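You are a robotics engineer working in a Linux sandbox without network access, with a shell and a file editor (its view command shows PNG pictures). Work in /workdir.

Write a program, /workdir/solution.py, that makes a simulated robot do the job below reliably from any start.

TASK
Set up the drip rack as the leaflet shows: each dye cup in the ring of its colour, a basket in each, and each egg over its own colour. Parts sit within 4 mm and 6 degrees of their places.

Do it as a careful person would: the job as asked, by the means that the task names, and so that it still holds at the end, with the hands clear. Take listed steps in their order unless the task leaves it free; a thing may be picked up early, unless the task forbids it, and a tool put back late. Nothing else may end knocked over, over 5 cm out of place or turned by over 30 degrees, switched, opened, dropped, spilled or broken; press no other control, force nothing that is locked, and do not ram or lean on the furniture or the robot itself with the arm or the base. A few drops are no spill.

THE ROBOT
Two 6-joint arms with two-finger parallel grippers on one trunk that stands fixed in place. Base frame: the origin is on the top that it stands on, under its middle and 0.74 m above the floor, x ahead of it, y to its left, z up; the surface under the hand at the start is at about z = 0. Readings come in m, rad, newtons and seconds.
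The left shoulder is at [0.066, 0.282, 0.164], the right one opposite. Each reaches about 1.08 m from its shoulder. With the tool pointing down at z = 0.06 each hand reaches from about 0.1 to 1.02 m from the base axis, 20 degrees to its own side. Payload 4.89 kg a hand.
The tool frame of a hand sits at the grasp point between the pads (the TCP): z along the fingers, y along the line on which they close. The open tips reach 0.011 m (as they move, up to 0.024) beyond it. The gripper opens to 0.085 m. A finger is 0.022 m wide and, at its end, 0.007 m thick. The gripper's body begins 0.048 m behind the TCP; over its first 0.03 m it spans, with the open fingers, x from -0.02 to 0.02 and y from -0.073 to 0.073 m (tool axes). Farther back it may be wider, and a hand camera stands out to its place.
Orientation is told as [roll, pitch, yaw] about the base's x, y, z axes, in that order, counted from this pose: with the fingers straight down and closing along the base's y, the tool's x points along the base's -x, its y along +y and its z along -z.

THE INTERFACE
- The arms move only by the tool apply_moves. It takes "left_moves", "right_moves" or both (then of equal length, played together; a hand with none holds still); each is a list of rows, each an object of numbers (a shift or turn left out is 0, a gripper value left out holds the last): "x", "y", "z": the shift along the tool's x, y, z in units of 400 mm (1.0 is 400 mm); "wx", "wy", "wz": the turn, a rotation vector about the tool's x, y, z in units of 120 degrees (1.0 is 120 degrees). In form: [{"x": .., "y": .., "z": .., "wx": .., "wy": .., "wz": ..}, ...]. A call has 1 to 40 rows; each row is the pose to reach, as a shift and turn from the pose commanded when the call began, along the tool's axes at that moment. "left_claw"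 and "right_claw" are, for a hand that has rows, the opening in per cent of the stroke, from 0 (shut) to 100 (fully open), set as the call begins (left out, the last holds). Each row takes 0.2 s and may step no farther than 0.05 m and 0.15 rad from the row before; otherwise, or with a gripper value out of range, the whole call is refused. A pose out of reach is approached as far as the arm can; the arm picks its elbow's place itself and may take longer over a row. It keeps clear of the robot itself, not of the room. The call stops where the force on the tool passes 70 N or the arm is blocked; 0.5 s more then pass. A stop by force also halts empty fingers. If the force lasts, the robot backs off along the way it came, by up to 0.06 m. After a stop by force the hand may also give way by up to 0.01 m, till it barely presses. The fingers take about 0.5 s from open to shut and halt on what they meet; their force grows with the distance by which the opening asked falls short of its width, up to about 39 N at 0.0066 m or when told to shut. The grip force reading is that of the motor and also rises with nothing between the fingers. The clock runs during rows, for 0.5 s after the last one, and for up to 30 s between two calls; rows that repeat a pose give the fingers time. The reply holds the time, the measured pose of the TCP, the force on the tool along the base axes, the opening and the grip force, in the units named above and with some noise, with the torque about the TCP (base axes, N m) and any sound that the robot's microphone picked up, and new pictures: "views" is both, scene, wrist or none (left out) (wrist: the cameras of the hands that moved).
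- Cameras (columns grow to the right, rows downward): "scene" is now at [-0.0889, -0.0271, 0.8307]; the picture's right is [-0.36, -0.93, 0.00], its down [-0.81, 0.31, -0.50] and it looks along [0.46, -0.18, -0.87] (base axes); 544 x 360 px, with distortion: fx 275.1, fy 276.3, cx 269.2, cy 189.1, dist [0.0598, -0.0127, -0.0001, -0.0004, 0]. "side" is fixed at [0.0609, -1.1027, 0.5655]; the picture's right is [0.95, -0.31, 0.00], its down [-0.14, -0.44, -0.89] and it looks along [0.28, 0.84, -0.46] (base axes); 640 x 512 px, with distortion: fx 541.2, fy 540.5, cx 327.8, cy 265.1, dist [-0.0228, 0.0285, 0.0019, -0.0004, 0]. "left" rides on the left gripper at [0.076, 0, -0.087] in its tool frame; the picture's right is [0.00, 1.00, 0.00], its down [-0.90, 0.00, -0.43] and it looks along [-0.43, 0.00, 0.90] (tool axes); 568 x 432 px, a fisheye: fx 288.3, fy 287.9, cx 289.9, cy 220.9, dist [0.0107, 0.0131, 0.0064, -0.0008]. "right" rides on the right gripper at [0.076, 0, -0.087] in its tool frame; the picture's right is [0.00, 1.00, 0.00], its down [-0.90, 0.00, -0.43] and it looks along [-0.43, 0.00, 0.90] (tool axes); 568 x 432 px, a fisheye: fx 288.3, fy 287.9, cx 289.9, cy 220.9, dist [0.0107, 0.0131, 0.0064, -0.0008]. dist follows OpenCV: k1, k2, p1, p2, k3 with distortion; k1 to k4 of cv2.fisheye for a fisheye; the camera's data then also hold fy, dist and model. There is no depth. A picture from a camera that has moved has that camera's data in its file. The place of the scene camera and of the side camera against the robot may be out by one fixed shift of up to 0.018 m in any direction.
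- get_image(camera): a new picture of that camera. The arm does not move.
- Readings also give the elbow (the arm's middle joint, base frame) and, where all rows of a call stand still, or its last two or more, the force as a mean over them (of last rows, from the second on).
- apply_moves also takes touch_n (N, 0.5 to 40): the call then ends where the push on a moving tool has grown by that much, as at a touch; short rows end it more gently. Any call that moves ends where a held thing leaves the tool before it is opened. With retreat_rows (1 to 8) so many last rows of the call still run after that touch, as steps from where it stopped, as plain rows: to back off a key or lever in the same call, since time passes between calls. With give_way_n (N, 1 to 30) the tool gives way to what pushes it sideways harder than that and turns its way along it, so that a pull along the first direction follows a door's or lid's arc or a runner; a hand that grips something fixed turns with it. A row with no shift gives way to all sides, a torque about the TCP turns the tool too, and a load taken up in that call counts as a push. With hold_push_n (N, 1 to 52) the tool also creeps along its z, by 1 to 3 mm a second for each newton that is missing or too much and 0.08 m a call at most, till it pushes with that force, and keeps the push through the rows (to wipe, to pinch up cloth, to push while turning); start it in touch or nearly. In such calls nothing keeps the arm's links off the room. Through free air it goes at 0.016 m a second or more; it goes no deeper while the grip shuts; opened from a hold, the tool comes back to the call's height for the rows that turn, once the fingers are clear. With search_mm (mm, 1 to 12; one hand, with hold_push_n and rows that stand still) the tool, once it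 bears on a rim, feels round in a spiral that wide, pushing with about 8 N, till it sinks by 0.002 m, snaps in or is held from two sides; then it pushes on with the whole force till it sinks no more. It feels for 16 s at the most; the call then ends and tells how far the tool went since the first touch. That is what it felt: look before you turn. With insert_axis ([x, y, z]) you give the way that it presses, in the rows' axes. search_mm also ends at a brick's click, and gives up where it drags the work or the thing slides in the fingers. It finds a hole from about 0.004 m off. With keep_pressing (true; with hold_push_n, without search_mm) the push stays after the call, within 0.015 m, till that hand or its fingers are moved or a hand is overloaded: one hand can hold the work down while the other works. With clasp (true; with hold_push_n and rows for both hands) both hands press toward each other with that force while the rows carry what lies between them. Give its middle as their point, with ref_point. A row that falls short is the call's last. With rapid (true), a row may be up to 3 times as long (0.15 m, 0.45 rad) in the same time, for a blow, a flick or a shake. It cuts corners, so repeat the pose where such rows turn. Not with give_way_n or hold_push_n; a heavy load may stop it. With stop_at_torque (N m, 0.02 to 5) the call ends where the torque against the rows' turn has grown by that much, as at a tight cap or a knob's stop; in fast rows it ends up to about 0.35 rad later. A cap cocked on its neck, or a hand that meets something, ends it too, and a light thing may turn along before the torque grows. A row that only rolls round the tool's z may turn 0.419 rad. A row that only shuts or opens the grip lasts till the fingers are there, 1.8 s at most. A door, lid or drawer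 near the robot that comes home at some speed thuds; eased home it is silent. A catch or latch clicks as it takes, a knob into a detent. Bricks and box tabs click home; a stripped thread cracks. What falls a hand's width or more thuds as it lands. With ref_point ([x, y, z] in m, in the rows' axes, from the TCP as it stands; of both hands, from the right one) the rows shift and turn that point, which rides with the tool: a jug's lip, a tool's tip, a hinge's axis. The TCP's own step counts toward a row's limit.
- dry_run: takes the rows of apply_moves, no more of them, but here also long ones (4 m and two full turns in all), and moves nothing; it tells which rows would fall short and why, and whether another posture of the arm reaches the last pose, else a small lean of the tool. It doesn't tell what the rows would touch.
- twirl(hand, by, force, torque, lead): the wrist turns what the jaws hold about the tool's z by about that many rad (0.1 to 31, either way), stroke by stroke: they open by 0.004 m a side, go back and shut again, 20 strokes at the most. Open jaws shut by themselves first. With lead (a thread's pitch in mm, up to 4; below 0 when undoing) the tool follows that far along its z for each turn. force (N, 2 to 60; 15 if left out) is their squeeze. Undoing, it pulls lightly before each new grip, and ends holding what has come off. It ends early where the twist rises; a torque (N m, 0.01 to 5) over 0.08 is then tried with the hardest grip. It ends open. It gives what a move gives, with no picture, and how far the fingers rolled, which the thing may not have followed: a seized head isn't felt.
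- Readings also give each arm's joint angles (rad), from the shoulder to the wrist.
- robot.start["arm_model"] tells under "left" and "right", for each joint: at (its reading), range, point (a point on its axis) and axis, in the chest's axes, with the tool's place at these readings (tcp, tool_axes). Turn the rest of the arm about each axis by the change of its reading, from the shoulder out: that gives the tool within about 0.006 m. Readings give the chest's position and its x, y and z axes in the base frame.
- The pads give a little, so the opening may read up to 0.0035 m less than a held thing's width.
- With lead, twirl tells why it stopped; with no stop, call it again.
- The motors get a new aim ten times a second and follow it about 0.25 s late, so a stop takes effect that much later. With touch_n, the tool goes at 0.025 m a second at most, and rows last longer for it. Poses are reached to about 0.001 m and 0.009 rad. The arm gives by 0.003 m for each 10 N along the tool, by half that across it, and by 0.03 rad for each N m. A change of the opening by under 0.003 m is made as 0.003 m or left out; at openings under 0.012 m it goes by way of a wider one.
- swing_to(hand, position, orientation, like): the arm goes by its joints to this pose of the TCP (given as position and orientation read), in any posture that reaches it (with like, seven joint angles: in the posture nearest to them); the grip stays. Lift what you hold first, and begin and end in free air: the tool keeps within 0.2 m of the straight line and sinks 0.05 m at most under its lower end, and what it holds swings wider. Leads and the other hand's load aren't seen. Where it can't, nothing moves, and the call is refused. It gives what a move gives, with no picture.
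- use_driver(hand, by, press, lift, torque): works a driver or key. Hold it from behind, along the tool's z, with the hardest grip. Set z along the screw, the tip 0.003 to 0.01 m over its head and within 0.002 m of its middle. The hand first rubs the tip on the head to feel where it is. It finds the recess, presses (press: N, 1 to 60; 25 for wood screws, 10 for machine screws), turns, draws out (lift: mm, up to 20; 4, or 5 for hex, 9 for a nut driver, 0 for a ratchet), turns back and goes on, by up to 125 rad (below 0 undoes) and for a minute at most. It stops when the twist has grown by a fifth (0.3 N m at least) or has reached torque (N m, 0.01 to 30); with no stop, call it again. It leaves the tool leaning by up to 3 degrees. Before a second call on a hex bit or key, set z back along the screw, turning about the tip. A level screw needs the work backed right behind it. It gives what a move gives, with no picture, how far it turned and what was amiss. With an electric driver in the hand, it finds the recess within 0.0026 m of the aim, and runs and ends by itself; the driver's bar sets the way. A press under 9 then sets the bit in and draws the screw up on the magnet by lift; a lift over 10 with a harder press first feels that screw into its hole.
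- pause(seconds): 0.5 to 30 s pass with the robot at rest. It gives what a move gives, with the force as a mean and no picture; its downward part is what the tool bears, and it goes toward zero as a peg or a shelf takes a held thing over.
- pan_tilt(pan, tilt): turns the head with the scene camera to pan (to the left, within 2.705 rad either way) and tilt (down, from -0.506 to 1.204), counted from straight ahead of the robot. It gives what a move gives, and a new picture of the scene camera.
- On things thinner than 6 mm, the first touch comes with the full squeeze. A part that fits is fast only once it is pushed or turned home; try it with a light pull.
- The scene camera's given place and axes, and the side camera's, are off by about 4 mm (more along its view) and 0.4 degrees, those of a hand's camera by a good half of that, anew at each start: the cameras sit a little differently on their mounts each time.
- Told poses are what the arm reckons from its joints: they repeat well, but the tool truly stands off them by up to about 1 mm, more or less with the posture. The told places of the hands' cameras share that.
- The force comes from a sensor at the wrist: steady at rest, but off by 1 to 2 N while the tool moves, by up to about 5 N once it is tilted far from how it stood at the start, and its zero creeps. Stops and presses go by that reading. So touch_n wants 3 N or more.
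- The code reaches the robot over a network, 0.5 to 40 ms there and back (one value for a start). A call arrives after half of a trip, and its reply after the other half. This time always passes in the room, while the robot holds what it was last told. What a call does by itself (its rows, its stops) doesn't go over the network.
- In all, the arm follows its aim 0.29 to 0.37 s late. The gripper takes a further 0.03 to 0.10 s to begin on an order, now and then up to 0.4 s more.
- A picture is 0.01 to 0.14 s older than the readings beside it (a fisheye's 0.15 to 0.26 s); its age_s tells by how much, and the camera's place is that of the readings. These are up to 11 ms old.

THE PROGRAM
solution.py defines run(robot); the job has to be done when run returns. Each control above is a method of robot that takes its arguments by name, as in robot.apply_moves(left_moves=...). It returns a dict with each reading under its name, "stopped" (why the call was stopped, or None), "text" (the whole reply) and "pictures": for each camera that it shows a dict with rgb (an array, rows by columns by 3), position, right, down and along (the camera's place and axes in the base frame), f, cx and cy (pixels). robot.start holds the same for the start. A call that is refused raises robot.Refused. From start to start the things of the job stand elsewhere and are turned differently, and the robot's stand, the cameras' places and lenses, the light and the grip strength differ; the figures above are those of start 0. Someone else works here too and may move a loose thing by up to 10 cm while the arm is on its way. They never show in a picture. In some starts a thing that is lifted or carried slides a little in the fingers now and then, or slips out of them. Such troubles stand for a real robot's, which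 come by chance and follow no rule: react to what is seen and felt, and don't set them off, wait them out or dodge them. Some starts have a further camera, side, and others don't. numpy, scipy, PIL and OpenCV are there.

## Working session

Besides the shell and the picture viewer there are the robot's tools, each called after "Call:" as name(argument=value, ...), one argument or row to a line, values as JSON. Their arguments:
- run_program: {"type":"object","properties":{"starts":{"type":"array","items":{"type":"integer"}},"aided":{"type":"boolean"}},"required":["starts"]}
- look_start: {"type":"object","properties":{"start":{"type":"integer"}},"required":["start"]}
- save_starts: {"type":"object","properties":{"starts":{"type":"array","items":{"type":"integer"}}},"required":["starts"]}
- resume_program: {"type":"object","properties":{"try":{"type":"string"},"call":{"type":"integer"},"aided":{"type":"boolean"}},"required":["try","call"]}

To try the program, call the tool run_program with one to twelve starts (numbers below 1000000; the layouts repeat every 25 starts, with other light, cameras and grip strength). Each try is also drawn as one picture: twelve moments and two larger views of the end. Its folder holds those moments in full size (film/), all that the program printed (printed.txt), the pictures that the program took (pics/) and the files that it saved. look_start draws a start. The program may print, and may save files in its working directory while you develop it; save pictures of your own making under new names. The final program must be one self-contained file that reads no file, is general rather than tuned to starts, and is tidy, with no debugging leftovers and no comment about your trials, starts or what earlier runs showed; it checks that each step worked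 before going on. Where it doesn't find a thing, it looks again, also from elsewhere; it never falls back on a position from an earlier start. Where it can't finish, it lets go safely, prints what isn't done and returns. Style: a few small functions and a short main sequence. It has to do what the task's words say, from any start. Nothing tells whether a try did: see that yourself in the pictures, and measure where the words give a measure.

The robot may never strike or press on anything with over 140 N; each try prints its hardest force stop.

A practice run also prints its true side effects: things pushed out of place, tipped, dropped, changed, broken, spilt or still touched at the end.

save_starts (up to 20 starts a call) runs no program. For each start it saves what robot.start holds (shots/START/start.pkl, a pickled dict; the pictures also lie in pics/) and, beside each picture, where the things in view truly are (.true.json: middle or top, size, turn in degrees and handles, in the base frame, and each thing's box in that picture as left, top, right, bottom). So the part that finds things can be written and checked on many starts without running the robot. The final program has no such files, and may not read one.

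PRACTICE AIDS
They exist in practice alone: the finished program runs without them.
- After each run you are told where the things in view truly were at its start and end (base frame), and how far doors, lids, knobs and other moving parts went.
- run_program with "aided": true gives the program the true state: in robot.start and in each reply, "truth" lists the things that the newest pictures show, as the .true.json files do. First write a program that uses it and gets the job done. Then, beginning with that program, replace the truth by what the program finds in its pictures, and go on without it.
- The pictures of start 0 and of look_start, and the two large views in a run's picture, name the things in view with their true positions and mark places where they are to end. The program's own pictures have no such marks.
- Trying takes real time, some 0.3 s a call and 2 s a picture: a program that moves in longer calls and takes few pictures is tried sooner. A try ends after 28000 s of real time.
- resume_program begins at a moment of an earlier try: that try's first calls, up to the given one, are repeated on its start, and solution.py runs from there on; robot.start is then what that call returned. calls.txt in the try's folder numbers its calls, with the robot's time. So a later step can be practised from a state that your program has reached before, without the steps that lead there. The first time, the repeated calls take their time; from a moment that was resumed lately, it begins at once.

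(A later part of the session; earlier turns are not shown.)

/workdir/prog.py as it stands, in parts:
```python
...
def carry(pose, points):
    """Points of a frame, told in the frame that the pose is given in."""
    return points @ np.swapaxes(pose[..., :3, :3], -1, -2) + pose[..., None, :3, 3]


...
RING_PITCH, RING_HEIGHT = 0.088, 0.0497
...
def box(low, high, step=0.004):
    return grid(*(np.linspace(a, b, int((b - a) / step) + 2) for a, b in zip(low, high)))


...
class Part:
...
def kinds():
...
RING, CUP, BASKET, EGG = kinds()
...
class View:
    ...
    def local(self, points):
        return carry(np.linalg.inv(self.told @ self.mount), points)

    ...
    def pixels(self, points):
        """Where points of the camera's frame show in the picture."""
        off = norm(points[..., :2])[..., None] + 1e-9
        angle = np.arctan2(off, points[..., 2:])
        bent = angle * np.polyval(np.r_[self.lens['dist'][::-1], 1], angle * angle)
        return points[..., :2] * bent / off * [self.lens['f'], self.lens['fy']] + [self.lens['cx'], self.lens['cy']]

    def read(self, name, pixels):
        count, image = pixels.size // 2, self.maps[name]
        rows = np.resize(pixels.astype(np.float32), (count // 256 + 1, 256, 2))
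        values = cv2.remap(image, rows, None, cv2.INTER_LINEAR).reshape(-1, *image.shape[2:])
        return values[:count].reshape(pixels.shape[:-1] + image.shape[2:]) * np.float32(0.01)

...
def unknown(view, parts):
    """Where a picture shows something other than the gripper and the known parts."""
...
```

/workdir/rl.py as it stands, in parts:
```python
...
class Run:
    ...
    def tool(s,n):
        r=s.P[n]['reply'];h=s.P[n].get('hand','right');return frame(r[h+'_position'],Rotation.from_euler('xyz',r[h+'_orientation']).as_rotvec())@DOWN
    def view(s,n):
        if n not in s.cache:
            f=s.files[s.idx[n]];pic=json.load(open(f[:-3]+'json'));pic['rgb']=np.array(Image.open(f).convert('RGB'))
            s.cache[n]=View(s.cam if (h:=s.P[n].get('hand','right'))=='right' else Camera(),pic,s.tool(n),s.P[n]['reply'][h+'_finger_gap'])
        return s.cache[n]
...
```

```bash
cd /workdir && ls runs | grep -E '^02[5-9]' | tr '\n' ' '; for d in runs/027_*; do echo "== $d"; grep -E 'DROP|DRAW|MISHAP|STOP|LEANT|plan|END' $d/log.txt | cut -c1-150 | grep -vE 'plan .* cost [0-3]\.[0-9] grip \(0.017' | head -34; done 2>&1 | head -330
```

```text
025_start10 025_start702 025_start708 025_start717 025_start718 025_start719 025_start720 025_start721 025_start722 025_start723 027_start702 027_start704 027_start718 027_start723 027_start731 027_start733 027_start734 027_start739 027_start745 027_start763 == runs/027_start702
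#53 DROP green from [0.46 0.18 0.11]
  #54 MISHAP dropped
#96 DROP yellow from [0.36 0.   0.22]
  #97 MISHAP dropped
#139 DROP red from [0.41 0.09 0.21]
  #140 MISHAP dropped
#172 t341 plan red cup at [0.205 0.102 0.03 ] -> red STAGE [0.31 0.12 0.03] right cost 8.3 grip (0.006, -90, 0) lean 5
  #179 DRAW [0. 0. 0.] 2.5 2.5
#221 t445 plan blue cup at [0.638 0.182 0.037] -> blue STAGE [ 0.49 -0.4   0.04] left cost 6.3 grip (0.017, -15, 0) lean 15
#296 DROP blue from [ 0.47 -0.33  0.2 ]
  #297 MISHAP dropped
#329 t672 plan yellow cup at [0.324 0.003 0.031] -> yellow STAGE [ 0.49 -0.4   0.03] right cost 13.5 grip (0.006, 90, 0) lean 16
  #336 DRAW [-0.05  0.    0.  ] inf 40.7
  #384 DRAW [0. 0. 0.] 3.0 3.0
#406 t855 plan red cup at [0.314 0.122 0.03 ] -> red STAGE [0.22 0.12 0.03] right cost 11.1 grip (-0.012, -90, 0) lean 5
  #413 DRAW [-0.05  0.    0.  ] 17.0 5.1
#455 t949 plan red cup at [0.214 0.108 0.03 ] -> red  cost 7.3 grip (0.017, 45, 0) lean 42
  #462 DRAW [0. 0. 0.] 7.2 7.2
#484 t1032 plan blue cup at [ 0.248 -0.493  0.031] -> blue STAGE [0.22 0.12 0.03] left cost 10.8 grip (0.006, -105, 0) lean 20
  #502 DRAW [0.05 0.   0.  ] inf 54.2
  #562 DRAW [0. 0. 0.] 3.5 3.5
#565 DROP blue from [0.29 0.05 0.21]
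  #566 MISHAP dropped
#599 t1259 plan green cup at [0.437 0.255 0.03 ] -> green STAGE [0.22 0.09 0.03] right cost 10.4 grip (0.006, 105, 0) lean 20
  #607 DRAW [-0.03 -0.04  0.  ] 8.9 5.4
#650 t1375 plan green cup at [0.217 0.091 0.031] -> green STAGE [ 0.49 -0.4   0.03] right cost 9.1 grip (0.006, 90, 0) lean 5
  #657 DRAW [0. 0. 0.] 16.0 16.0
  #705 DRAW [0. 0. 0.] 2.9 2.9
#727 t1550 plan blue cup at [0.257 0.198 0.038] -> blue STAGE [0.22 0.09 0.03] right cost 15.0 grip (0.006, 135, 0) lean 45
    self.note('plan', part, ring, cost, grip, stop, arm)
    if what=='plan' and (a[0].kind is not CUP or s.arm.robot.n>720): raise Stop
END calls 727 t 1550 rss 305 MB cpu 359 s
== runs/027_start704
#52 DROP blue from [0.56 0.08 0.12]
  #53 MISHAP dropped
#94 DROP yellow from [0.33 0.   0.1 ]
  #95 MISHAP dropped
#137 DROP green from [ 0.22 -0.15  0.19]
  #138 MISHAP dropped
#209 DROP red from [0.11 0.03 0.19]
  #210 MISHAP dropped
#243 t470 plan red cup at [0.181 0.049 0.031] -> red STAGE [ 0.49 -0.55  0.03] right cost 6.4 grip (0.017, -90, 0) lean 5
  #250 DRAW [0. 0. 0.] 2.5 2.5
  #300 DRAW [0. 0. 0.] 3.2 3.2
#322 t656 plan green cup at [ 0.126 -0.107  0.031] -> green STAGE [ 0.49 -0.55  0.03] right cost 6.3 grip (0.017, -90, 0) lean 5
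  #330 DRAW [0. 0. 0.] 2.7 2.7
  #382 DRAW [0. 0. 0.] 3.4 3.4
   #392 t816 STOP stopped in row 9 (right hand): the force on the tool changed by as much as was asked; the  [ 0.417 -0.349  0.09 ] [1.6, 0.1, 1.1]
#404 t840 plan blue cup at [0.655 0.098 0.03 ] -> blue STAGE [0.19 0.   0.03] left cost 10.3 grip (0.006, -90, 0) lean 5
  #422 DRAW [0. 0. 0.] 3.3 3.3
   #431 t906 STOP stopped in row 8 (left hand): the force on the tool changed by as much as was asked; the c [0.167 0.016 0.042] [0.2, -0.1, 0.8]
  #479 DRAW [0. 0. 0.] 3.6 3.6
#482 DROP blue from [0.19 0.   0.1 ]
  #483 MISHAP dropped
  #522 DRAW [0. 0. 0.] 3.9 3.9
#543 t1117 plan white basket at [ 0.587 -0.61   0.023] -> yellow  cost 1.2 grip (0.009, 0, 135) lean 0
    self.note('plan', part, ring, cost, grip, stop, arm)
    if what=='plan' and (a[0].kind is not CUP or s.arm.robot.n>720): raise Stop
END calls 543 t 1117 rss 304 MB cpu 209 s
== runs/027_start718
#52 DROP blue from [ 0.55 -0.16  0.16]
  #53 MISHAP dropped
#94 DROP red from [ 0.42 -0.22  0.12]
  #95 MISHAP dropped
#164 DROP green from [ 0.16 -0.26  0.18]
  #165 MISHAP dropped
#206 DROP yellow from [ 0.39 -0.38  0.2 ]
  #207 MISHAP dropped
   #256 t533 STOP stopped in row 4 (right hand): the force on the tool changed by as much as was asked; the  [ 0.416 -0.549  0.119] [-0.5, -2.4, -1.8]
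  #256 MISHAP something is in the way
   #262 t553 STOP stopped in row 15 (right hand): the force on the tool changed by as much as was asked; the [ 0.135 -0.282  0.074] [-0.4, 0.8, 1.8]
   #310 t658 STOP stopped in row 8 (right hand): the force on the tool changed by as much as was asked; the  [ 0.416 -0.548  0.104] [0.0, 0.3, -2.2]
#323 t690 plan blue cup at [ 0.516 -0.18   0.031] -> blue  cost 4.4 grip (0.017, 45, 0) lean 40
  #330 DRAW [0. 0. 0.] 3.7 3.7
#333 DROP blue from [ 0.46 -0.28  0.27]
  #334 MISHAP dropped
  #411 MISHAP a part is not in sight
#443 t951 plan yellow cup at [ 0.254 -0.378  0.031] -> yellow STAGE [ 0.16 -0.2   0.03] left cost 14.7 grip (0.017, 105, 0) lean 20
  #459 DRAW [-0.02  0.04  0.  ] 15.9 5.5
   #469 t1029 STOP stopped in row 9 (left hand): the force on the tool changed by as much as was asked; the c [ 0.194 -0.204  0.033] [0.3, -1.2, 0.4]
#513 t1103 plan yellow cup at [ 0.157 -0.205  0.031] -> yellow STAGE [ 0.25 -0.81  0.04] right cost 7.4 grip (0.017, -45, 0) lean 40
  #520 DRAW [0. 0. 0.] 3.6 3.6
#591 t1292 plan white basket at [ 0.136 -0.813  0.023] -> blue  cost 1.3 grip (0.009, 0, 45) lean 0
    self.note('plan', part, ring, cost, grip, stop, arm)
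    if what=='plan' and (a[0].kind is not CUP or s.arm.robot.n>720): raise Stop
END calls 591 t 1292 rss 299 MB cpu 255 s
== runs/027_start723
#53 DROP blue from [ 0.52 -0.5   0.24]
  #54 MISHAP dropped
#96 DROP blue from [ 0.45 -0.44  0.14]
  #97 MISHAP dropped
#138 DROP red from [ 0.38 -0.42  0.14]
  #139 MISHAP dropped
#207 DROP green from [ 0.21 -0.45  0.19]
  #208 MISHAP dropped
#241 t467 plan yellow cup at [ 0.268 -0.341  0.037] -> yellow  cost 4.1 grip (0.017, 0, 0) lean 0
#250 DROP yellow from [ 0.27 -0.35  0.16]
  #251 MISHAP dropped
#312 t622 plan green cup at [ 0.179 -0.371  0.03 ] -> green STAGE [0.16 0.09 0.03] left cost 24.1 grip (-0.012, -105, 0) lean 16
  #333 DRAW [ 0.04 -0.03  0.  ] inf 6.2
#386 t761 plan green cup at [0.161 0.096 0.031] -> green STAGE [ 0.55 -0.4   0.03] right cost 8.7 grip (0.006, 90, 0) lean 5
  #393 DRAW [-0.02  0.04  0.  ] 8.5 5.1
  #443 DRAW [0. 0. 0.] 3.5 3.5
#465 t940 plan blue cup at [ 0.405 -0.464  0.031] -> blue STAGE [ 0.55 -0.4   0.03] right cost 9.2 grip (0.006, 90, 0) lean 5
  #472 DRAW [0.04 0.02 0.  ] inf 5.2
  #521 DRAW [0. 0. 0.] 3.9 3.9
#543 t1110 plan white basket at [ 0.424 -0.971  0.023] -> yellow  cost 1.4 grip (0.009, 0, 195) lean 0
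    self.note('plan', part, ring, cost, grip, stop, arm)
    if what=='plan' and (a[0].kind is not CUP or s.arm.robot.n>720): raise Stop
END calls 543 t 1110 rss 297 MB cpu 172 s
== runs/027_start731
#51 DROP blue from [0.51 0.11 0.14]
  #52 MISHAP dropped
#93 DROP yellow from [0.26 0.03 0.13]
  #94 MISHAP dropped
#136 DROP green from [ 0.14 -0.07  0.15]
  #137 MISHAP dropped
#248 DROP red from [ 0.32 -0.02  0.22]
  #249 MISHAP dropped
#338 t739 plan blue cup at [0.419 0.063 0.031] -> blue STAGE [0.16 0.09 0.03] right cost 9.9 grip (0.006, -90, 0) lean 5
  #345 DRAW [0. 0. 0.] 5.7 5.7
  #393 DRAW [0. 0. 0.] 3.6 3.6
#396 DROP blue from [0.16 0.09 0.1 ]
  #397 MISHAP dropped
  #437 DRAW [0. 0. 0.] 3.5 3.5
#458 t985 plan white basket at [ 0.407 -0.467  0.023] -> yellow  cost 1.2 grip (0.009, 0, 75) lean 0
    self.note('plan', part, ring, cost, grip, stop, arm)
    if what=='plan' and (a[0].kind is not CUP or s.arm.robot.n>720): raise Stop
END calls 458 t 985 rss 305 MB cpu 147 s
== runs/027_start733
  #54 MISHAP the yellow cup has gone
#95 DROP blue from [ 0.47 -0.31  0.18]
  #96 MISHAP dropped
#139 DROP green from [ 0.21 -0.29  0.18]
  #140 MISHAP dropped
#182 DROP red from [ 0.21 -0.39  0.11]
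  #183 MISHAP dropped
   #185 t369 STOP stopped in row 1 (right hand): the arm was blocked (arm near the robot's body); the comman [ 0.209 -0.392  0.141] [-0.5, 0.3, 1.5]
   #185 LEANT stopped in row 1 (right hand): the arm was blocked (arm near the robot's body); the commanded pose is now the measured o [ 0.209 -0.392 
#225 DROP yellow from [ 0.45 -0.3   0.3 ]
  #226 MISHAP dropped
#258 t502 plan yellow cup at [ 0.342 -0.243  0.031] -> yellow STAGE [ 0.55 -0.29  0.03] left cost 15.5 grip (-0.012, -120, 0) lean 30
  #274 DRAW [-0.05  0.    0.  ] 18.7 8.6
  #335 DRAW [0. 0. 0.] 2.8 2.8
#356 t722 plan red cup at [ 0.268 -0.342  0.03 ] -> red STAGE [ 0.22 -0.9   0.03] right cost 10.1 grip (0.006, -60, 0) lean 25
  #363 DRAW [0.   0.05 0.  ] 10.3 5.5
  #414 DRAW [0. 0. 0.] 3.7 3.7
  #419 MISHAP the  rack has gone
#457 t939 plan red cup at [ 0.222 -0.9    0.03 ] -> red  cost 6.1 grip (0.017, 45, 0) lean 40
  #466 DRAW [0.   0.05 0.  ] 11.0 5.6
  #471 MISHAP the  rack has gone
#509 t1057 plan red cup at [ 0.223 -0.901  0.03 ] -> red STAGE [ 0.34 -0.9   0.03] right cost 9.5 grip (0.017, -90, 0) lean 5
  #517 DRAW [0.04 0.02 0.  ] 11.7 5.2
  #568 DRAW [-0.04  0.03  0.  ] 10.8 6.0
  #574 MISHAP the  rack has gone
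#613 t1297 plan red cup at [ 0.337 -0.901  0.03 ] -> red STAGE [ 0.19 -0.9   0.03] right cost 13.0 grip (0.006, 90, 0) lean 5
  #621 DRAW [0. 0. 0.] 19.0 19.0
#663 t1414 plan red cup at [ 0.187 -0.903  0.03 ] -> red  cost 4.5 grip (0.017, 45, 0) lean 40
  #671 DRAW [0. 0. 0.] 3.3 3.3
  #676 MISHAP the  rack has gone
  #723 DRAW [0. 0. 0.] 4.2 4.2
  #729 MISHAP the  rack has gone
    self.note('plan', part, ring, cost, grip, stop, arm)
    if what=='plan' and (a[0].kind is not CUP or s.arm.robot.n>720): raise Stop
== runs/027_start734
#53 DROP green from [0.22 0.1  0.16]
  #54 MISHAP dropped
   #103 t207 STOP stopped in row 9 (right hand): the force on the tool changed by as much as was asked; the  [ 0.417 -0.15   0.091] [-0.7, 0.0, 0.5]
#125 DROP yellow from [0.3  0.21 0.16]
  #126 MISHAP dropped
#196 DROP red from [0.42 0.1  0.2 ]
  #197 MISHAP dropped
#229 t456 plan blue cup at [0.618 0.148 0.037] -> blue  cost 6.7 grip (0.017, -45, 0) lean 45
#238 DROP blue from [0.56 0.12 0.23]
  #239 MISHAP dropped
#271 t532 plan red cup at [0.422 0.235 0.03 ] -> red STAGE [0.16 0.12 0.03] right cost 8.4 grip (0.006, -90, 0) lean 5
  #278 DRAW [-0.04 -0.02  0.  ] 9.3 5.0
  #326 DRAW [0. 0. 0.] 3.4 3.4
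#347 t695 plan blue cup at [0.512 0.224 0.03 ] -> blue STAGE [0.16 0.12 0.03] left cost 9.4 grip (0.017, -105, 0) lean 20
  #365 DRAW [0.05 0.   0.  ] 5.5 5.3
   #374 t753 STOP stopped in row 9 (left hand): the force on the tool changed by as much as was asked; the c [0.158 0.156 0.034] [-0.1, 0.5, 1.4]
  #424 DRAW [0. 0. 0.] 3.0 3.0
#427 DROP blue from [ 0.33 -0.09  0.2 ]
  #428 MISHAP dropped
#461 t905 plan blue cup at [ 0.337 -0.125  0.038] -> blue  cost 12.5 grip (0.017, -15, 0) lean 15
#488 t980 plan white basket at [ 0.396 -0.412  0.023] -> green  cost 1.1 grip (0.009, 0, 135) lean 0
    self.note('plan', part, ring, cost, grip, stop, arm)
    if what=='plan' and (a[0].kind is not CUP or s.arm.robot.n>720): raise Stop
END calls 488 t 980 rss 299 MB cpu 176 s
== runs/027_start739
#52 DROP blue from [0.51 0.1  0.15]
  #53 MISHAP dropped
#96 DROP green from [ 0.3  -0.03  0.22]
  #97 MISHAP dropped
#138 DROP red from [0.28 0.12 0.19]
  #139 MISHAP dropped
#208 DROP yellow from [0.34 0.13 0.17]
  #209 MISHAP dropped
  #249 DRAW [0.   0.05 0.  ] 12.1 5.5
  #278 DRAW [0. 0. 0.] 3.5 3.5
#301 t619 plan blue cup at [0.612 0.141 0.031] -> blue STAGE [0.19 0.09 0.03] left cost 8.3 grip (0.017, -90, 0) lean 5
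  #319 DRAW [0. 0. 0.] 2.6 2.6
  #376 DRAW [0. 0. 0.] 3.6 3.6
#379 DROP blue from [0.19 0.08 0.18]
  #380 MISHAP dropped
#413 t828 plan blue cup at [0.364 0.089 0.038] -> blue STAGE [0.19 0.06 0.03] right cost 11.7 grip (0.006, -135, 0) lean 45
  #421 DRAW [0. 0. 0.] 2.9 2.9
  #471 DRAW [0. 0. 0.] 3.0 3.0
#492 t1003 plan white basket at [ 0.405 -0.505  0.023] -> blue  cost 1.2 grip (0.009, 0, 135) lean 0
    self.note('plan', part, ring, cost, grip, stop, arm)
    if what=='plan' and (a[0].kind is not CUP or s.arm.robot.n>720): raise Stop
END calls 492 t 1003 rss 302 MB cpu 157 s
== runs/027_start745
#52 DROP blue from [0.51 0.02 0.24]
  #53 MISHAP dropped
#94 DROP blue from [ 0.47 -0.01  0.23]
  #95 MISHAP dropped
   #144 t286 STOP stopped in row 8 (right hand): the force on the tool changed by as much as was asked; the  [ 0.418 -0.437  0.091] [0.6, 2.9, 1.3]
#166 DROP red from [ 0.39 -0.12  0.2 ]
  #167 MISHAP dropped
#209 DROP yellow from [ 0.31 -0.    0.2 ]
  #210 MISHAP dropped
#242 t471 plan green cup at [ 0.186 -0.351  0.037] -> green STAGE [ 0.46 -0.55  0.04] right cost 7.0 grip (0.017, -30, 0) lean 30
   #259 t530 STOP stopped in row 7 (right hand): the force on the tool changed by as much as was asked; the  [ 0.46  -0.55   0.091] [2.5, -0.3, -0.5]
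#301 DROP green from [ 0.46 -0.52  0.22]
  #302 MISHAP dropped
   #352 t721 STOP stopped in row 4 (right hand): the force on the tool changed by as much as was asked; the  [ 0.418 -0.35   0.12 ] [-0.8, 2.0, 0.4]
  #352 MISHAP something is in the way
#417 t865 plan red cup at [0.393 0.019 0.03 ] -> red STAGE [0.16 0.06 0.03] right cost 6.9 grip (0.017, -105, 0) lean 20
  #424 DRAW [0. 0. 0.] 2.8 2.8
  #474 DRAW [0. 0. 0.] 3.7 3.7
   #483 t1011 STOP stopped in row 5 (right hand): the force on the tool changed by as much as was asked; the  [ 0.417 -0.174  0.118] [-3.3, 3.1, -1.5]
  #483 MISHAP something is in the way
  #528 DRAW [0. 0. 0.] 2.9 2.9
   #538 t1126 STOP stopped in row 5 (right hand): the force on the tool changed by as much as was asked; the  [ 0.417 -0.175  0.119] [-3.6, 3.9, -0.3]
  #538 MISHAP something is in the way
  #583 DRAW [0. 0. 0.] 3.2 3.2
   #593 t1239 STOP stopped in row 9 (right hand): the force on the tool changed by as much as was asked; the  [ 0.416 -0.172  0.092] [-2.1, 2.0, 0.1]
#606 t1270 plan yellow cup at [ 0.168 -0.101  0.031] -> yellow STAGE [ 0.43 -0.61  0.03] right cost 6.6 grip (0.017, -90, 0) lean 5
  #613 DRAW [0. 0. 0.] 2.5 2.5
#655 t1376 plan yellow cup at [ 0.429 -0.606  0.031] -> yellow STAGE [0.37 0.   0.04] right cost 6.3 grip (0.017, -45, 0) lean 40
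  #663 DRAW [0. 0. 0.] 3.7 3.7
   #721 t1532 STOP stopped in row 9 (right hand): the force on the tool changed by as much as was asked; the  [ 0.418 -0.262  0.092] [0.0, 1.4, -0.7]
#733 t1562 plan white basket at [ 0.559 -0.558  0.023] -> yellow  cost 1.3 grip (0.009, 0, 150) lean 0
    self.note('plan', part, ring, cost, grip, stop, arm)
    if what=='plan' and (a[0].kind is not CUP or s.arm.robot.n>720): raise Stop
END calls 733 t 1562 rss 296 MB cpu 291 s
== runs/027_start763
#60 DROP blue from [ 0.51 -0.47  0.19]
  #61 MISHAP dropped
#138 DROP red from [ 0.38 -0.31  0.22]
  #139 MISHAP dropped
#246 DROP green from [ 0.14 -0.63  0.17]
  #247 MISHAP dropped
#316 DROP yellow from [ 0.19 -0.36  0.18]
  #317 MISHAP dropped
  #383 DRAW [0. 0. 0.] 3.3 3.3
  #433 MISHAP a part is not in sight
  #475 MISHAP a part is not in sight
  #518 MISHAP a part is not in sight
END calls 518 t 1228 rss 304 MB cpu 162 s
```

```bash
cd /workdir && grep -nE 'rack|Rack' runs/027_start733/log.txt | cut -c1-170 | head -40; ls runs/027_start733/pics | grep -E '^(41[0-9]|47[0-2]|57[0-5])' | head -20
```

```text
1:#50 survey 191s rack 0.94: rc0.83 yc0.81 gc0.67 bc0.75 re0.94 ye0.88 ge0.83 be0.94 wb0.89 wb0.87 wb0.84 wb0.82
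6:#86 survey 131s rack 0.94: rc0.82 yc0.79 gc0.67 bc0.72 re0.95 ye0.91 ge0.79 be0.94 wb0.89 wb0.87 wb0.86 wb0.82
14:#129 survey 144s rack 0.94: rc0.80 yc0.79 gc0.71 bc0.82 re0.92 ye0.87 ge0.83 be0.93 wb0.89 wb0.88 wb0.86 wb0.83
22:#172 survey 140s rack 0.94: rc0.81 yc0.77 gc0.78 bc0.82 re0.95 ye0.91 ge0.80 be0.95 wb0.89 wb0.87 wb0.86 wb0.83
31:#215 survey 153s rack 0.94: rc0.87 yc0.81 gc0.80 bc0.82 re0.95 ye0.89 ge0.80 be0.94 wb0.91 wb0.89 wb0.88 wb0.81
40:#258 survey 145s rack 0.94: rc0.83 yc0.81 gc0.79 bc0.76 re0.93 ye0.89 ge0.83 be0.93 wb0.90 wb0.89 wb0.86 wb0.82
50:#327 survey 136s rack 0.94: rc0.82 yc0.83 gc0.81 bc0.83 re0.94 ye0.89 ge0.80 be0.94 wb0.88 wb0.87 wb0.86 wb0.81
58:  #340 locate  rack m0.15 err [ -1.    0.5 -25. ] tilt 0.0/0 
71:#405 survey 139s rack 0.94: rc0.76 gc0.83 bc0.80 re0.94 ye0.88 ge0.79 be0.95 wb0.90 wb0.89 wb0.86 wb0.82
79:  #419 locate  rack m0.09 err [  0.4  -0.2 -25. ] tilt 0.0/0 
80:  #419 MISHAP the  rack has gone
81:#457 survey 144s rack 0.94: rc0.74 gc0.90 bc0.84 re0.95 ye0.87 ge0.83 be0.94 wb0.89 wb0.87 wb0.86 wb0.83
89:  #471 locate  rack m0.08 err [ -1.2  -0.2 -25. ] tilt 0.0/0 
90:  #471 MISHAP the  rack has gone
91:#509 survey 171s rack 0.94: rc0.73 gc0.89 bc0.82 re0.95 ye0.89 ge0.82 be0.94 wb0.90 wb0.87 wb0.86 wb0.85
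101:#560 survey 161s rack 0.94: rc0.88 gc0.84 bc0.81 re0.95 ye0.88 ge0.81 be0.94 wb0.90 wb0.88 wb0.87 wb0.82
109:  #574 locate  rack m0.09 err [ -0.2   0.9 -25. ] tilt 0.0/0 
110:  #574 MISHAP the  rack has gone
111:#613 survey 173s rack 0.94: rc0.83 gc0.89 bc0.82 re0.93 ye0.89 ge0.80 be0.94 wb0.89 wb0.87 wb0.85 wb0.81
121:#663 survey 227s rack 0.94: rc0.89 gc0.84 bc0.77 re0.95 ye0.90 ge0.81 be0.93 wb0.91 wb0.89 wb0.86 wb0.82
129:  #676 locate  rack m0.09 err [ -1.1  -0.2 -25. ] tilt 0.0/0 
130:  #676 MISHAP the  rack has gone
131:#714 survey 219s rack 0.94: rc0.88 gc0.85 bc0.82 re0.93 ye0.89 ge0.80 be0.94 wb0.90 wb0.88 wb0.87 wb0.80
139:  #729 locate  rack m0.00 err [ -0.9  -0.2 -25. ] tilt 0.0/0 
140:  #729 MISHAP the  rack has gone
141:#768 survey 238s rack 0.94: rc0.80 gc0.88 bc0.83 re0.95 ye0.90 ge0.79 be0.95 wb0.88 wb0.87 wb0.86 wb0.81
414_right.json
414_right.png
416_right.json
416_right.png
418_right.json
418_right.png
575_right.json
575_right.png
```

```bash
cd /workdir && grep -hE 'locate  rack' runs/02[3-7]_*/log.txt | sed -E 's/.* m([0-9.]+).*/\1/' | sort -n | awk '{a[NR]=$1} END{print NR, a[1],a[2],a[3],a[4],a[5],a[6],a[7],a[8],a[9],a[10],a[12],a[15],a[20],a[int(NR/2)]}'; grep -E 'locate  rack m0\.[01]' runs/02[3-7]_*/log.txt | cut -c1-140; cat replay.py; cat rl.py
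```

```text
124 0.00 0.08 0.09 0.09 0.09 0.11 0.12 0.12 0.12 0.14 0.15 0.17 0.24 0.52
runs/023_start708/log.txt:  #177 locate  rack m0.11 err [  0.7   0.5 -25. ] tilt 0.0/0 
runs/025_start708/log.txt:  #156 locate  rack m0.16 err [ -0.2   0.8 -25. ] tilt 0.0/0 
runs/025_start718/log.txt:  #208 locate  rack m0.15 err [ -2.3   1.7 -25. ] tilt 0.0/0 
runs/027_start702/log.txt:  #389 locate  rack m0.16 err [ -0.5   0.8 -25. ] tilt 0.0/0 
runs/027_start702/log.txt:  #467 locate  rack m0.12 err [ -2.8  -3.7 -25. ] tilt 0.0/0 
runs/027_start702/log.txt:  #710 locate  rack m0.14 err [ -0.2   1.1 -25. ] tilt 0.0/0 
runs/027_start723/log.txt:  #448 locate  rack m0.17 err [  1.9   1.3 -25. ] tilt 0.0/0 
runs/027_start731/log.txt:  #442 locate  rack m0.12 err [  1.9  -0.9 -25. ] tilt 0.0/0 
runs/027_start733/log.txt:  #340 locate  rack m0.15 err [ -1.    0.5 -25. ] tilt 0.0/0 
runs/027_start733/log.txt:  #419 locate  rack m0.09 err [  0.4  -0.2 -25. ] tilt 0.0/0 
runs/027_start733/log.txt:  #471 locate  rack m0.08 err [ -1.2  -0.2 -25. ] tilt 0.0/0 
runs/027_start733/log.txt:  #574 locate  rack m0.09 err [ -0.2   0.9 -25. ] tilt 0.0/0 
runs/027_start733/log.txt:  #676 locate  rack m0.09 err [ -1.1  -0.2 -25. ] tilt 0.0/0 
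runs/027_start733/log.txt:  #729 locate  rack m0.00 err [ -0.9  -0.2 -25. ] tilt 0.0/0 
runs/027_start739/log.txt:  #284 locate  rack m0.12 err [  0.1  -2.3 -25. ] tilt 0.0/0 
runs/027_start745/log.txt:  #534 locate  rack m0.18 err [  0.1  -3.5 -25. ] tilt 0.0/0 
from rl import *
import re
class R0: start=pickle.load(open('/workdir/shots/0/start.pkl','rb'))
def replay(name,n,skip=None):
    """Job as it was at call n (latest survey before it + later notes)"""
    r=Run(name);L=open(r.dir+'/log.txt').read();ns=list(r.P)
    end=max(int(m) for m in re.findall(r'^#(\d+) survey',L,re.M) if int(m)<=n);first=end==int(re.findall(r'^#(\d+) survey',L,re.M)[0])
    sw=[k for k in ns if k<=end and (first or abs(r.tool(k)[2,3]-.33)<.005)][-(18 if first else 14):]
    V=[r.view(k) for k in sw];j=Job(R0);j.right.camera=r.cam;j.slots=r.L['slots']
    K=Kind('rack',[Outline(o.points+j.slots[c]+RING_HEIGHT*Z,o.opens,c) for c in COLOURS for o in RING.outlines],box((-0.048,-0.19,0.002),(0.048,0.19,RING_HEIGHT),0.008),(),[],round=False)
    j.rack=Part(K,'',r.L['rack'])
    def seat(upto): return list({(p.kind,p.ring):p for k,p,l in r.notes('seen') if k<=upto and p.ring and p.ring!=skip}.values())
    j.parts=seat(end)
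    for kind,colour,count in [(k,c,1) for k in (CUP,EGG) for c in COLOURS]+[(BASKET,'white',4)]:
        count-=sum((p.kind,p.colour)==(kind,colour) for p in j.parts);j.parts+=find(kind,colour,V,j.parts,count) if count else []
    j.room=Room(V,[j.rack,*j.parts],j.arm.base)
    taken=[p for k,p,l in r.notes('grip') if end<k<=n]
    j.parts=seat(n)+[p for p in j.parts if not p.ring and all(norm(p.place-q.place)>.02 for q in taken)]
    k=max(k for k in ns if k<=n);j.arm.reply=r.P[k]['reply'];r.cache={}
    return j,r
def heightmap(j,path='/workdir/tmp/a.png',marks=()):
    h=(j.room.space<=0).sum(2)*Room.VOXEL;im=cv2.applyColorMap(np.uint8(np.clip(h/.3,0,1)*255),cv2.COLORMAP_TURBO);im[h==0]=40
    im=cv2.resize(im,None,fx=4,fy=4,interpolation=0)
    for p in [*(q.place for q in j.parts),*marks]: cv2.circle(im,((p-Room.CORNER)/Room.VOXEL*4).astype(int)[1::-1].tolist(),6,(255,255,255),2)
    im=im[::-1,::-1]
    if path: cv2.imwrite(path,im)
    return im
from prog import *
import pickle,json,glob,os
from PIL import Image
class Run:
    def __init__(s,name):
        s.dir=glob.glob('/workdir/runs/'+name)[0];s.L=pickle.load(open(s.dir+'/log.pkl','rb'));s.P={p['n']:p for p in s.L['pics']}
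        s.cam=Camera();s.cam.mount[:]=s.L['mount'];s.files=sorted([f for f in glob.glob(s.dir+'/pics/*.png') if f.endswith(('_right.png','_left.png')) and not os.path.basename(f).startswith('000_')],key=lambda f:int(os.path.basename(f).split('_')[0]))
        s.files=s.files[-len(s.L['pics']):];s.idx={p['n']:i for i,p in enumerate(s.L['pics'])};s.cache={}
        s.view(s.L['pics'][3]['n'])
    def tool(s,n):
        r=s.P[n]['reply'];h=s.P[n].get('hand','right');return frame(r[h+'_position'],Rotation.from_euler('xyz',r[h+'_orientation']).as_rotvec())@DOWN
    def view(s,n):
        if n not in s.cache:
            f=s.files[s.idx[n]];pic=json.load(open(f[:-3]+'json'));pic['rgb']=np.array(Image.open(f).convert('RGB'))
            s.cache[n]=View(s.cam if (h:=s.P[n].get('hand','right'))=='right' else Camera(),pic,s.tool(n),s.P[n]['reply'][h+'_finger_gap'])
        return s.cache[n]
    def truth(s,n,name,near=None):
        c=[t for t in s.P[n]['truth'] if t['name']==name]
        return min(c,key=lambda t:0 if near is None else norm(np.subtract(t['centre'],near))) if c else None
    def notes(s,what=None,kind=None):
        for n,p in s.P.items():
            for w,k,col,pose,load,ring in p.get('notes',[]):
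                if what in(None,w) and kind in(None,k) and k!='rack': yield n,Part({'cup':CUP,'egg':EGG,'basket':BASKET}[k],col,pose,ring=ring if isinstance(ring,str) else 'x'*(ring>0)),load
```

```bash
cd /workdir && cat > t70.py <<'E'
from rl import *
r=Run('027_start733');ims=[]
for n in (340,419,574,729):
    ims.append(np.array(Image.open(r.files[r.idx[n]]).convert('RGB')))
Image.fromarray(np.vstack([np.hstack(ims[:2]),np.hstack(ims[2:])])).save('tmp/a.png')
E
python t70.py
```

```text
(no output)
```

View /workdir/tmp/a.png

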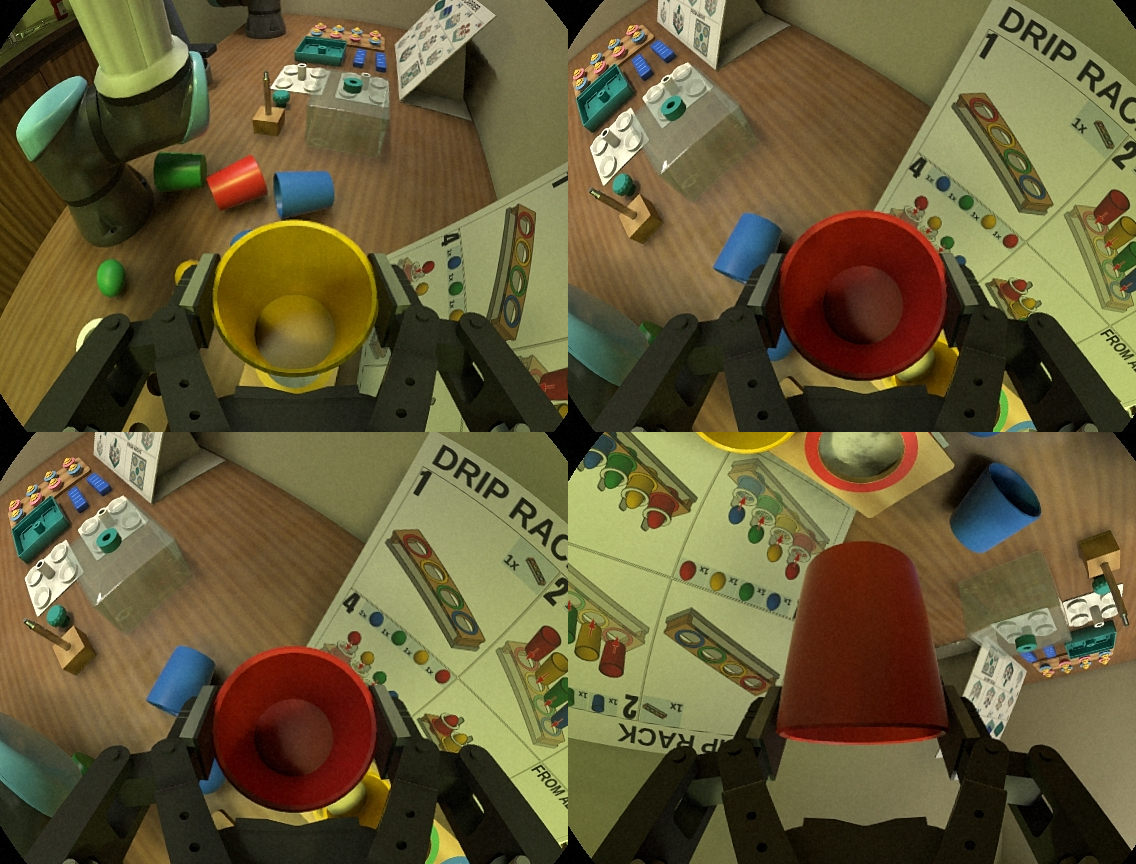

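```bash
cd /workdir && cat > t71.py <<'E'
from rl import *
import re,sys
from multiprocessing import Pool
def one(d):
    r=Run(os.path.basename(d));L=open(d+'/log.txt').read();out=[]
    for n,p in r.P.items():
        notes=p.get('notes',[])
        if [x[0] for x in notes][:2]==['load','locate']:
            _,k,col,pose,load,ring=notes[0];kinds={'cup':CUP,'egg':EGG,'basket':BASKET}
            ld=Part(kinds[k],col,r.tool(n)@load);_,k2,col2,pose2,_,ring2=notes[1]
            skin=box((-0.048,-0.19,0.002),(0.048,0.19,RING_HEIGHT),0.008) if k2=='rack' else kinds[k2].skin
            v=r.view(n);r.cache={};v.maps['unknown']=unknown(v,[ld])
            sh=v.read('unknown',v.pixels(v.local(carry(pose2,skin)))).mean()
            m=float(re.search(r'#%d locate .*? m([0-9.]+)'%n,L).group(1))
            out.append((k2,sh,m,os.path.basename(d),n))
    return out
if __name__=='__main__':
    res=sum(Pool(4).map(one,sorted(glob.glob('runs/02[357]_*'))),[])
    for k in ('rack','cup','basket'):
        a=np.array([x[1:3] for x in res if x[0]==k]);print(k,len(a))
        for lo,hi in zip([0,.1,.2,.3,.4,.5,.7],[.1,.2,.3,.4,.5,.7,1.1]):
            s=a[(a[:,0]>=lo)&(a[:,0]<hi),1]
            if len(s): print('  share %.1f-%.1f n=%d min %.2f p10 %.2f med %.2f'%(lo,hi,len(s),s.min(),np.percentile(s,10),np.median(s)))
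E
time python t71.py; nproc
```

```text
rack 115
  share 0.0-0.1 n=8 min 0.08 p10 0.09 med 0.11
  share 0.1-0.2 n=4 min 0.00 p10 0.03 med 0.10
  share 0.2-0.3 n=4 min 0.20 p10 0.21 med 0.23
  share 0.3-0.4 n=11 min 0.12 p10 0.25 med 0.32
  share 0.4-0.5 n=14 min 0.15 p10 0.17 med 0.32
  share 0.5-0.7 n=16 min 0.27 p10 0.36 med 0.53
  share 0.7-1.1 n=58 min 0.32 p10 0.40 med 0.67
cup 64
  share 0.0-0.1 n=9 min 0.35 p10 0.39 med 0.43
  share 0.1-0.2 n=3 min 0.25 p10 0.25 med 0.26
  share 0.2-0.3 n=3 min 0.25 p10 0.25 med 0.25
  share 0.3-0.4 n=1 min 0.28 p10 0.28 med 0.28
  share 0.7-1.1 n=48 min 0.35 p10 0.43 med 0.57
basket 64
  share 0.0-0.1 n=16 min 0.24 p10 0.25 med 0.35
  share 0.1-0.2 n=5 min 0.25 p10 0.26 med 0.39
  share 0.3-0.4 n=8 min 0.20 p10 0.20 med 0.52
  share 0.4-0.5 n=4 min 0.75 p10 0.77 med 0.81
  share 0.5-0.7 n=8 min 0.69 p10 0.70 med 0.71
  share 0.7-1.1 n=23 min 0.72 p10 0.75 med 0.83
2
real	0m8.901s
user	0m15.570s
sys	0m0.999s
```

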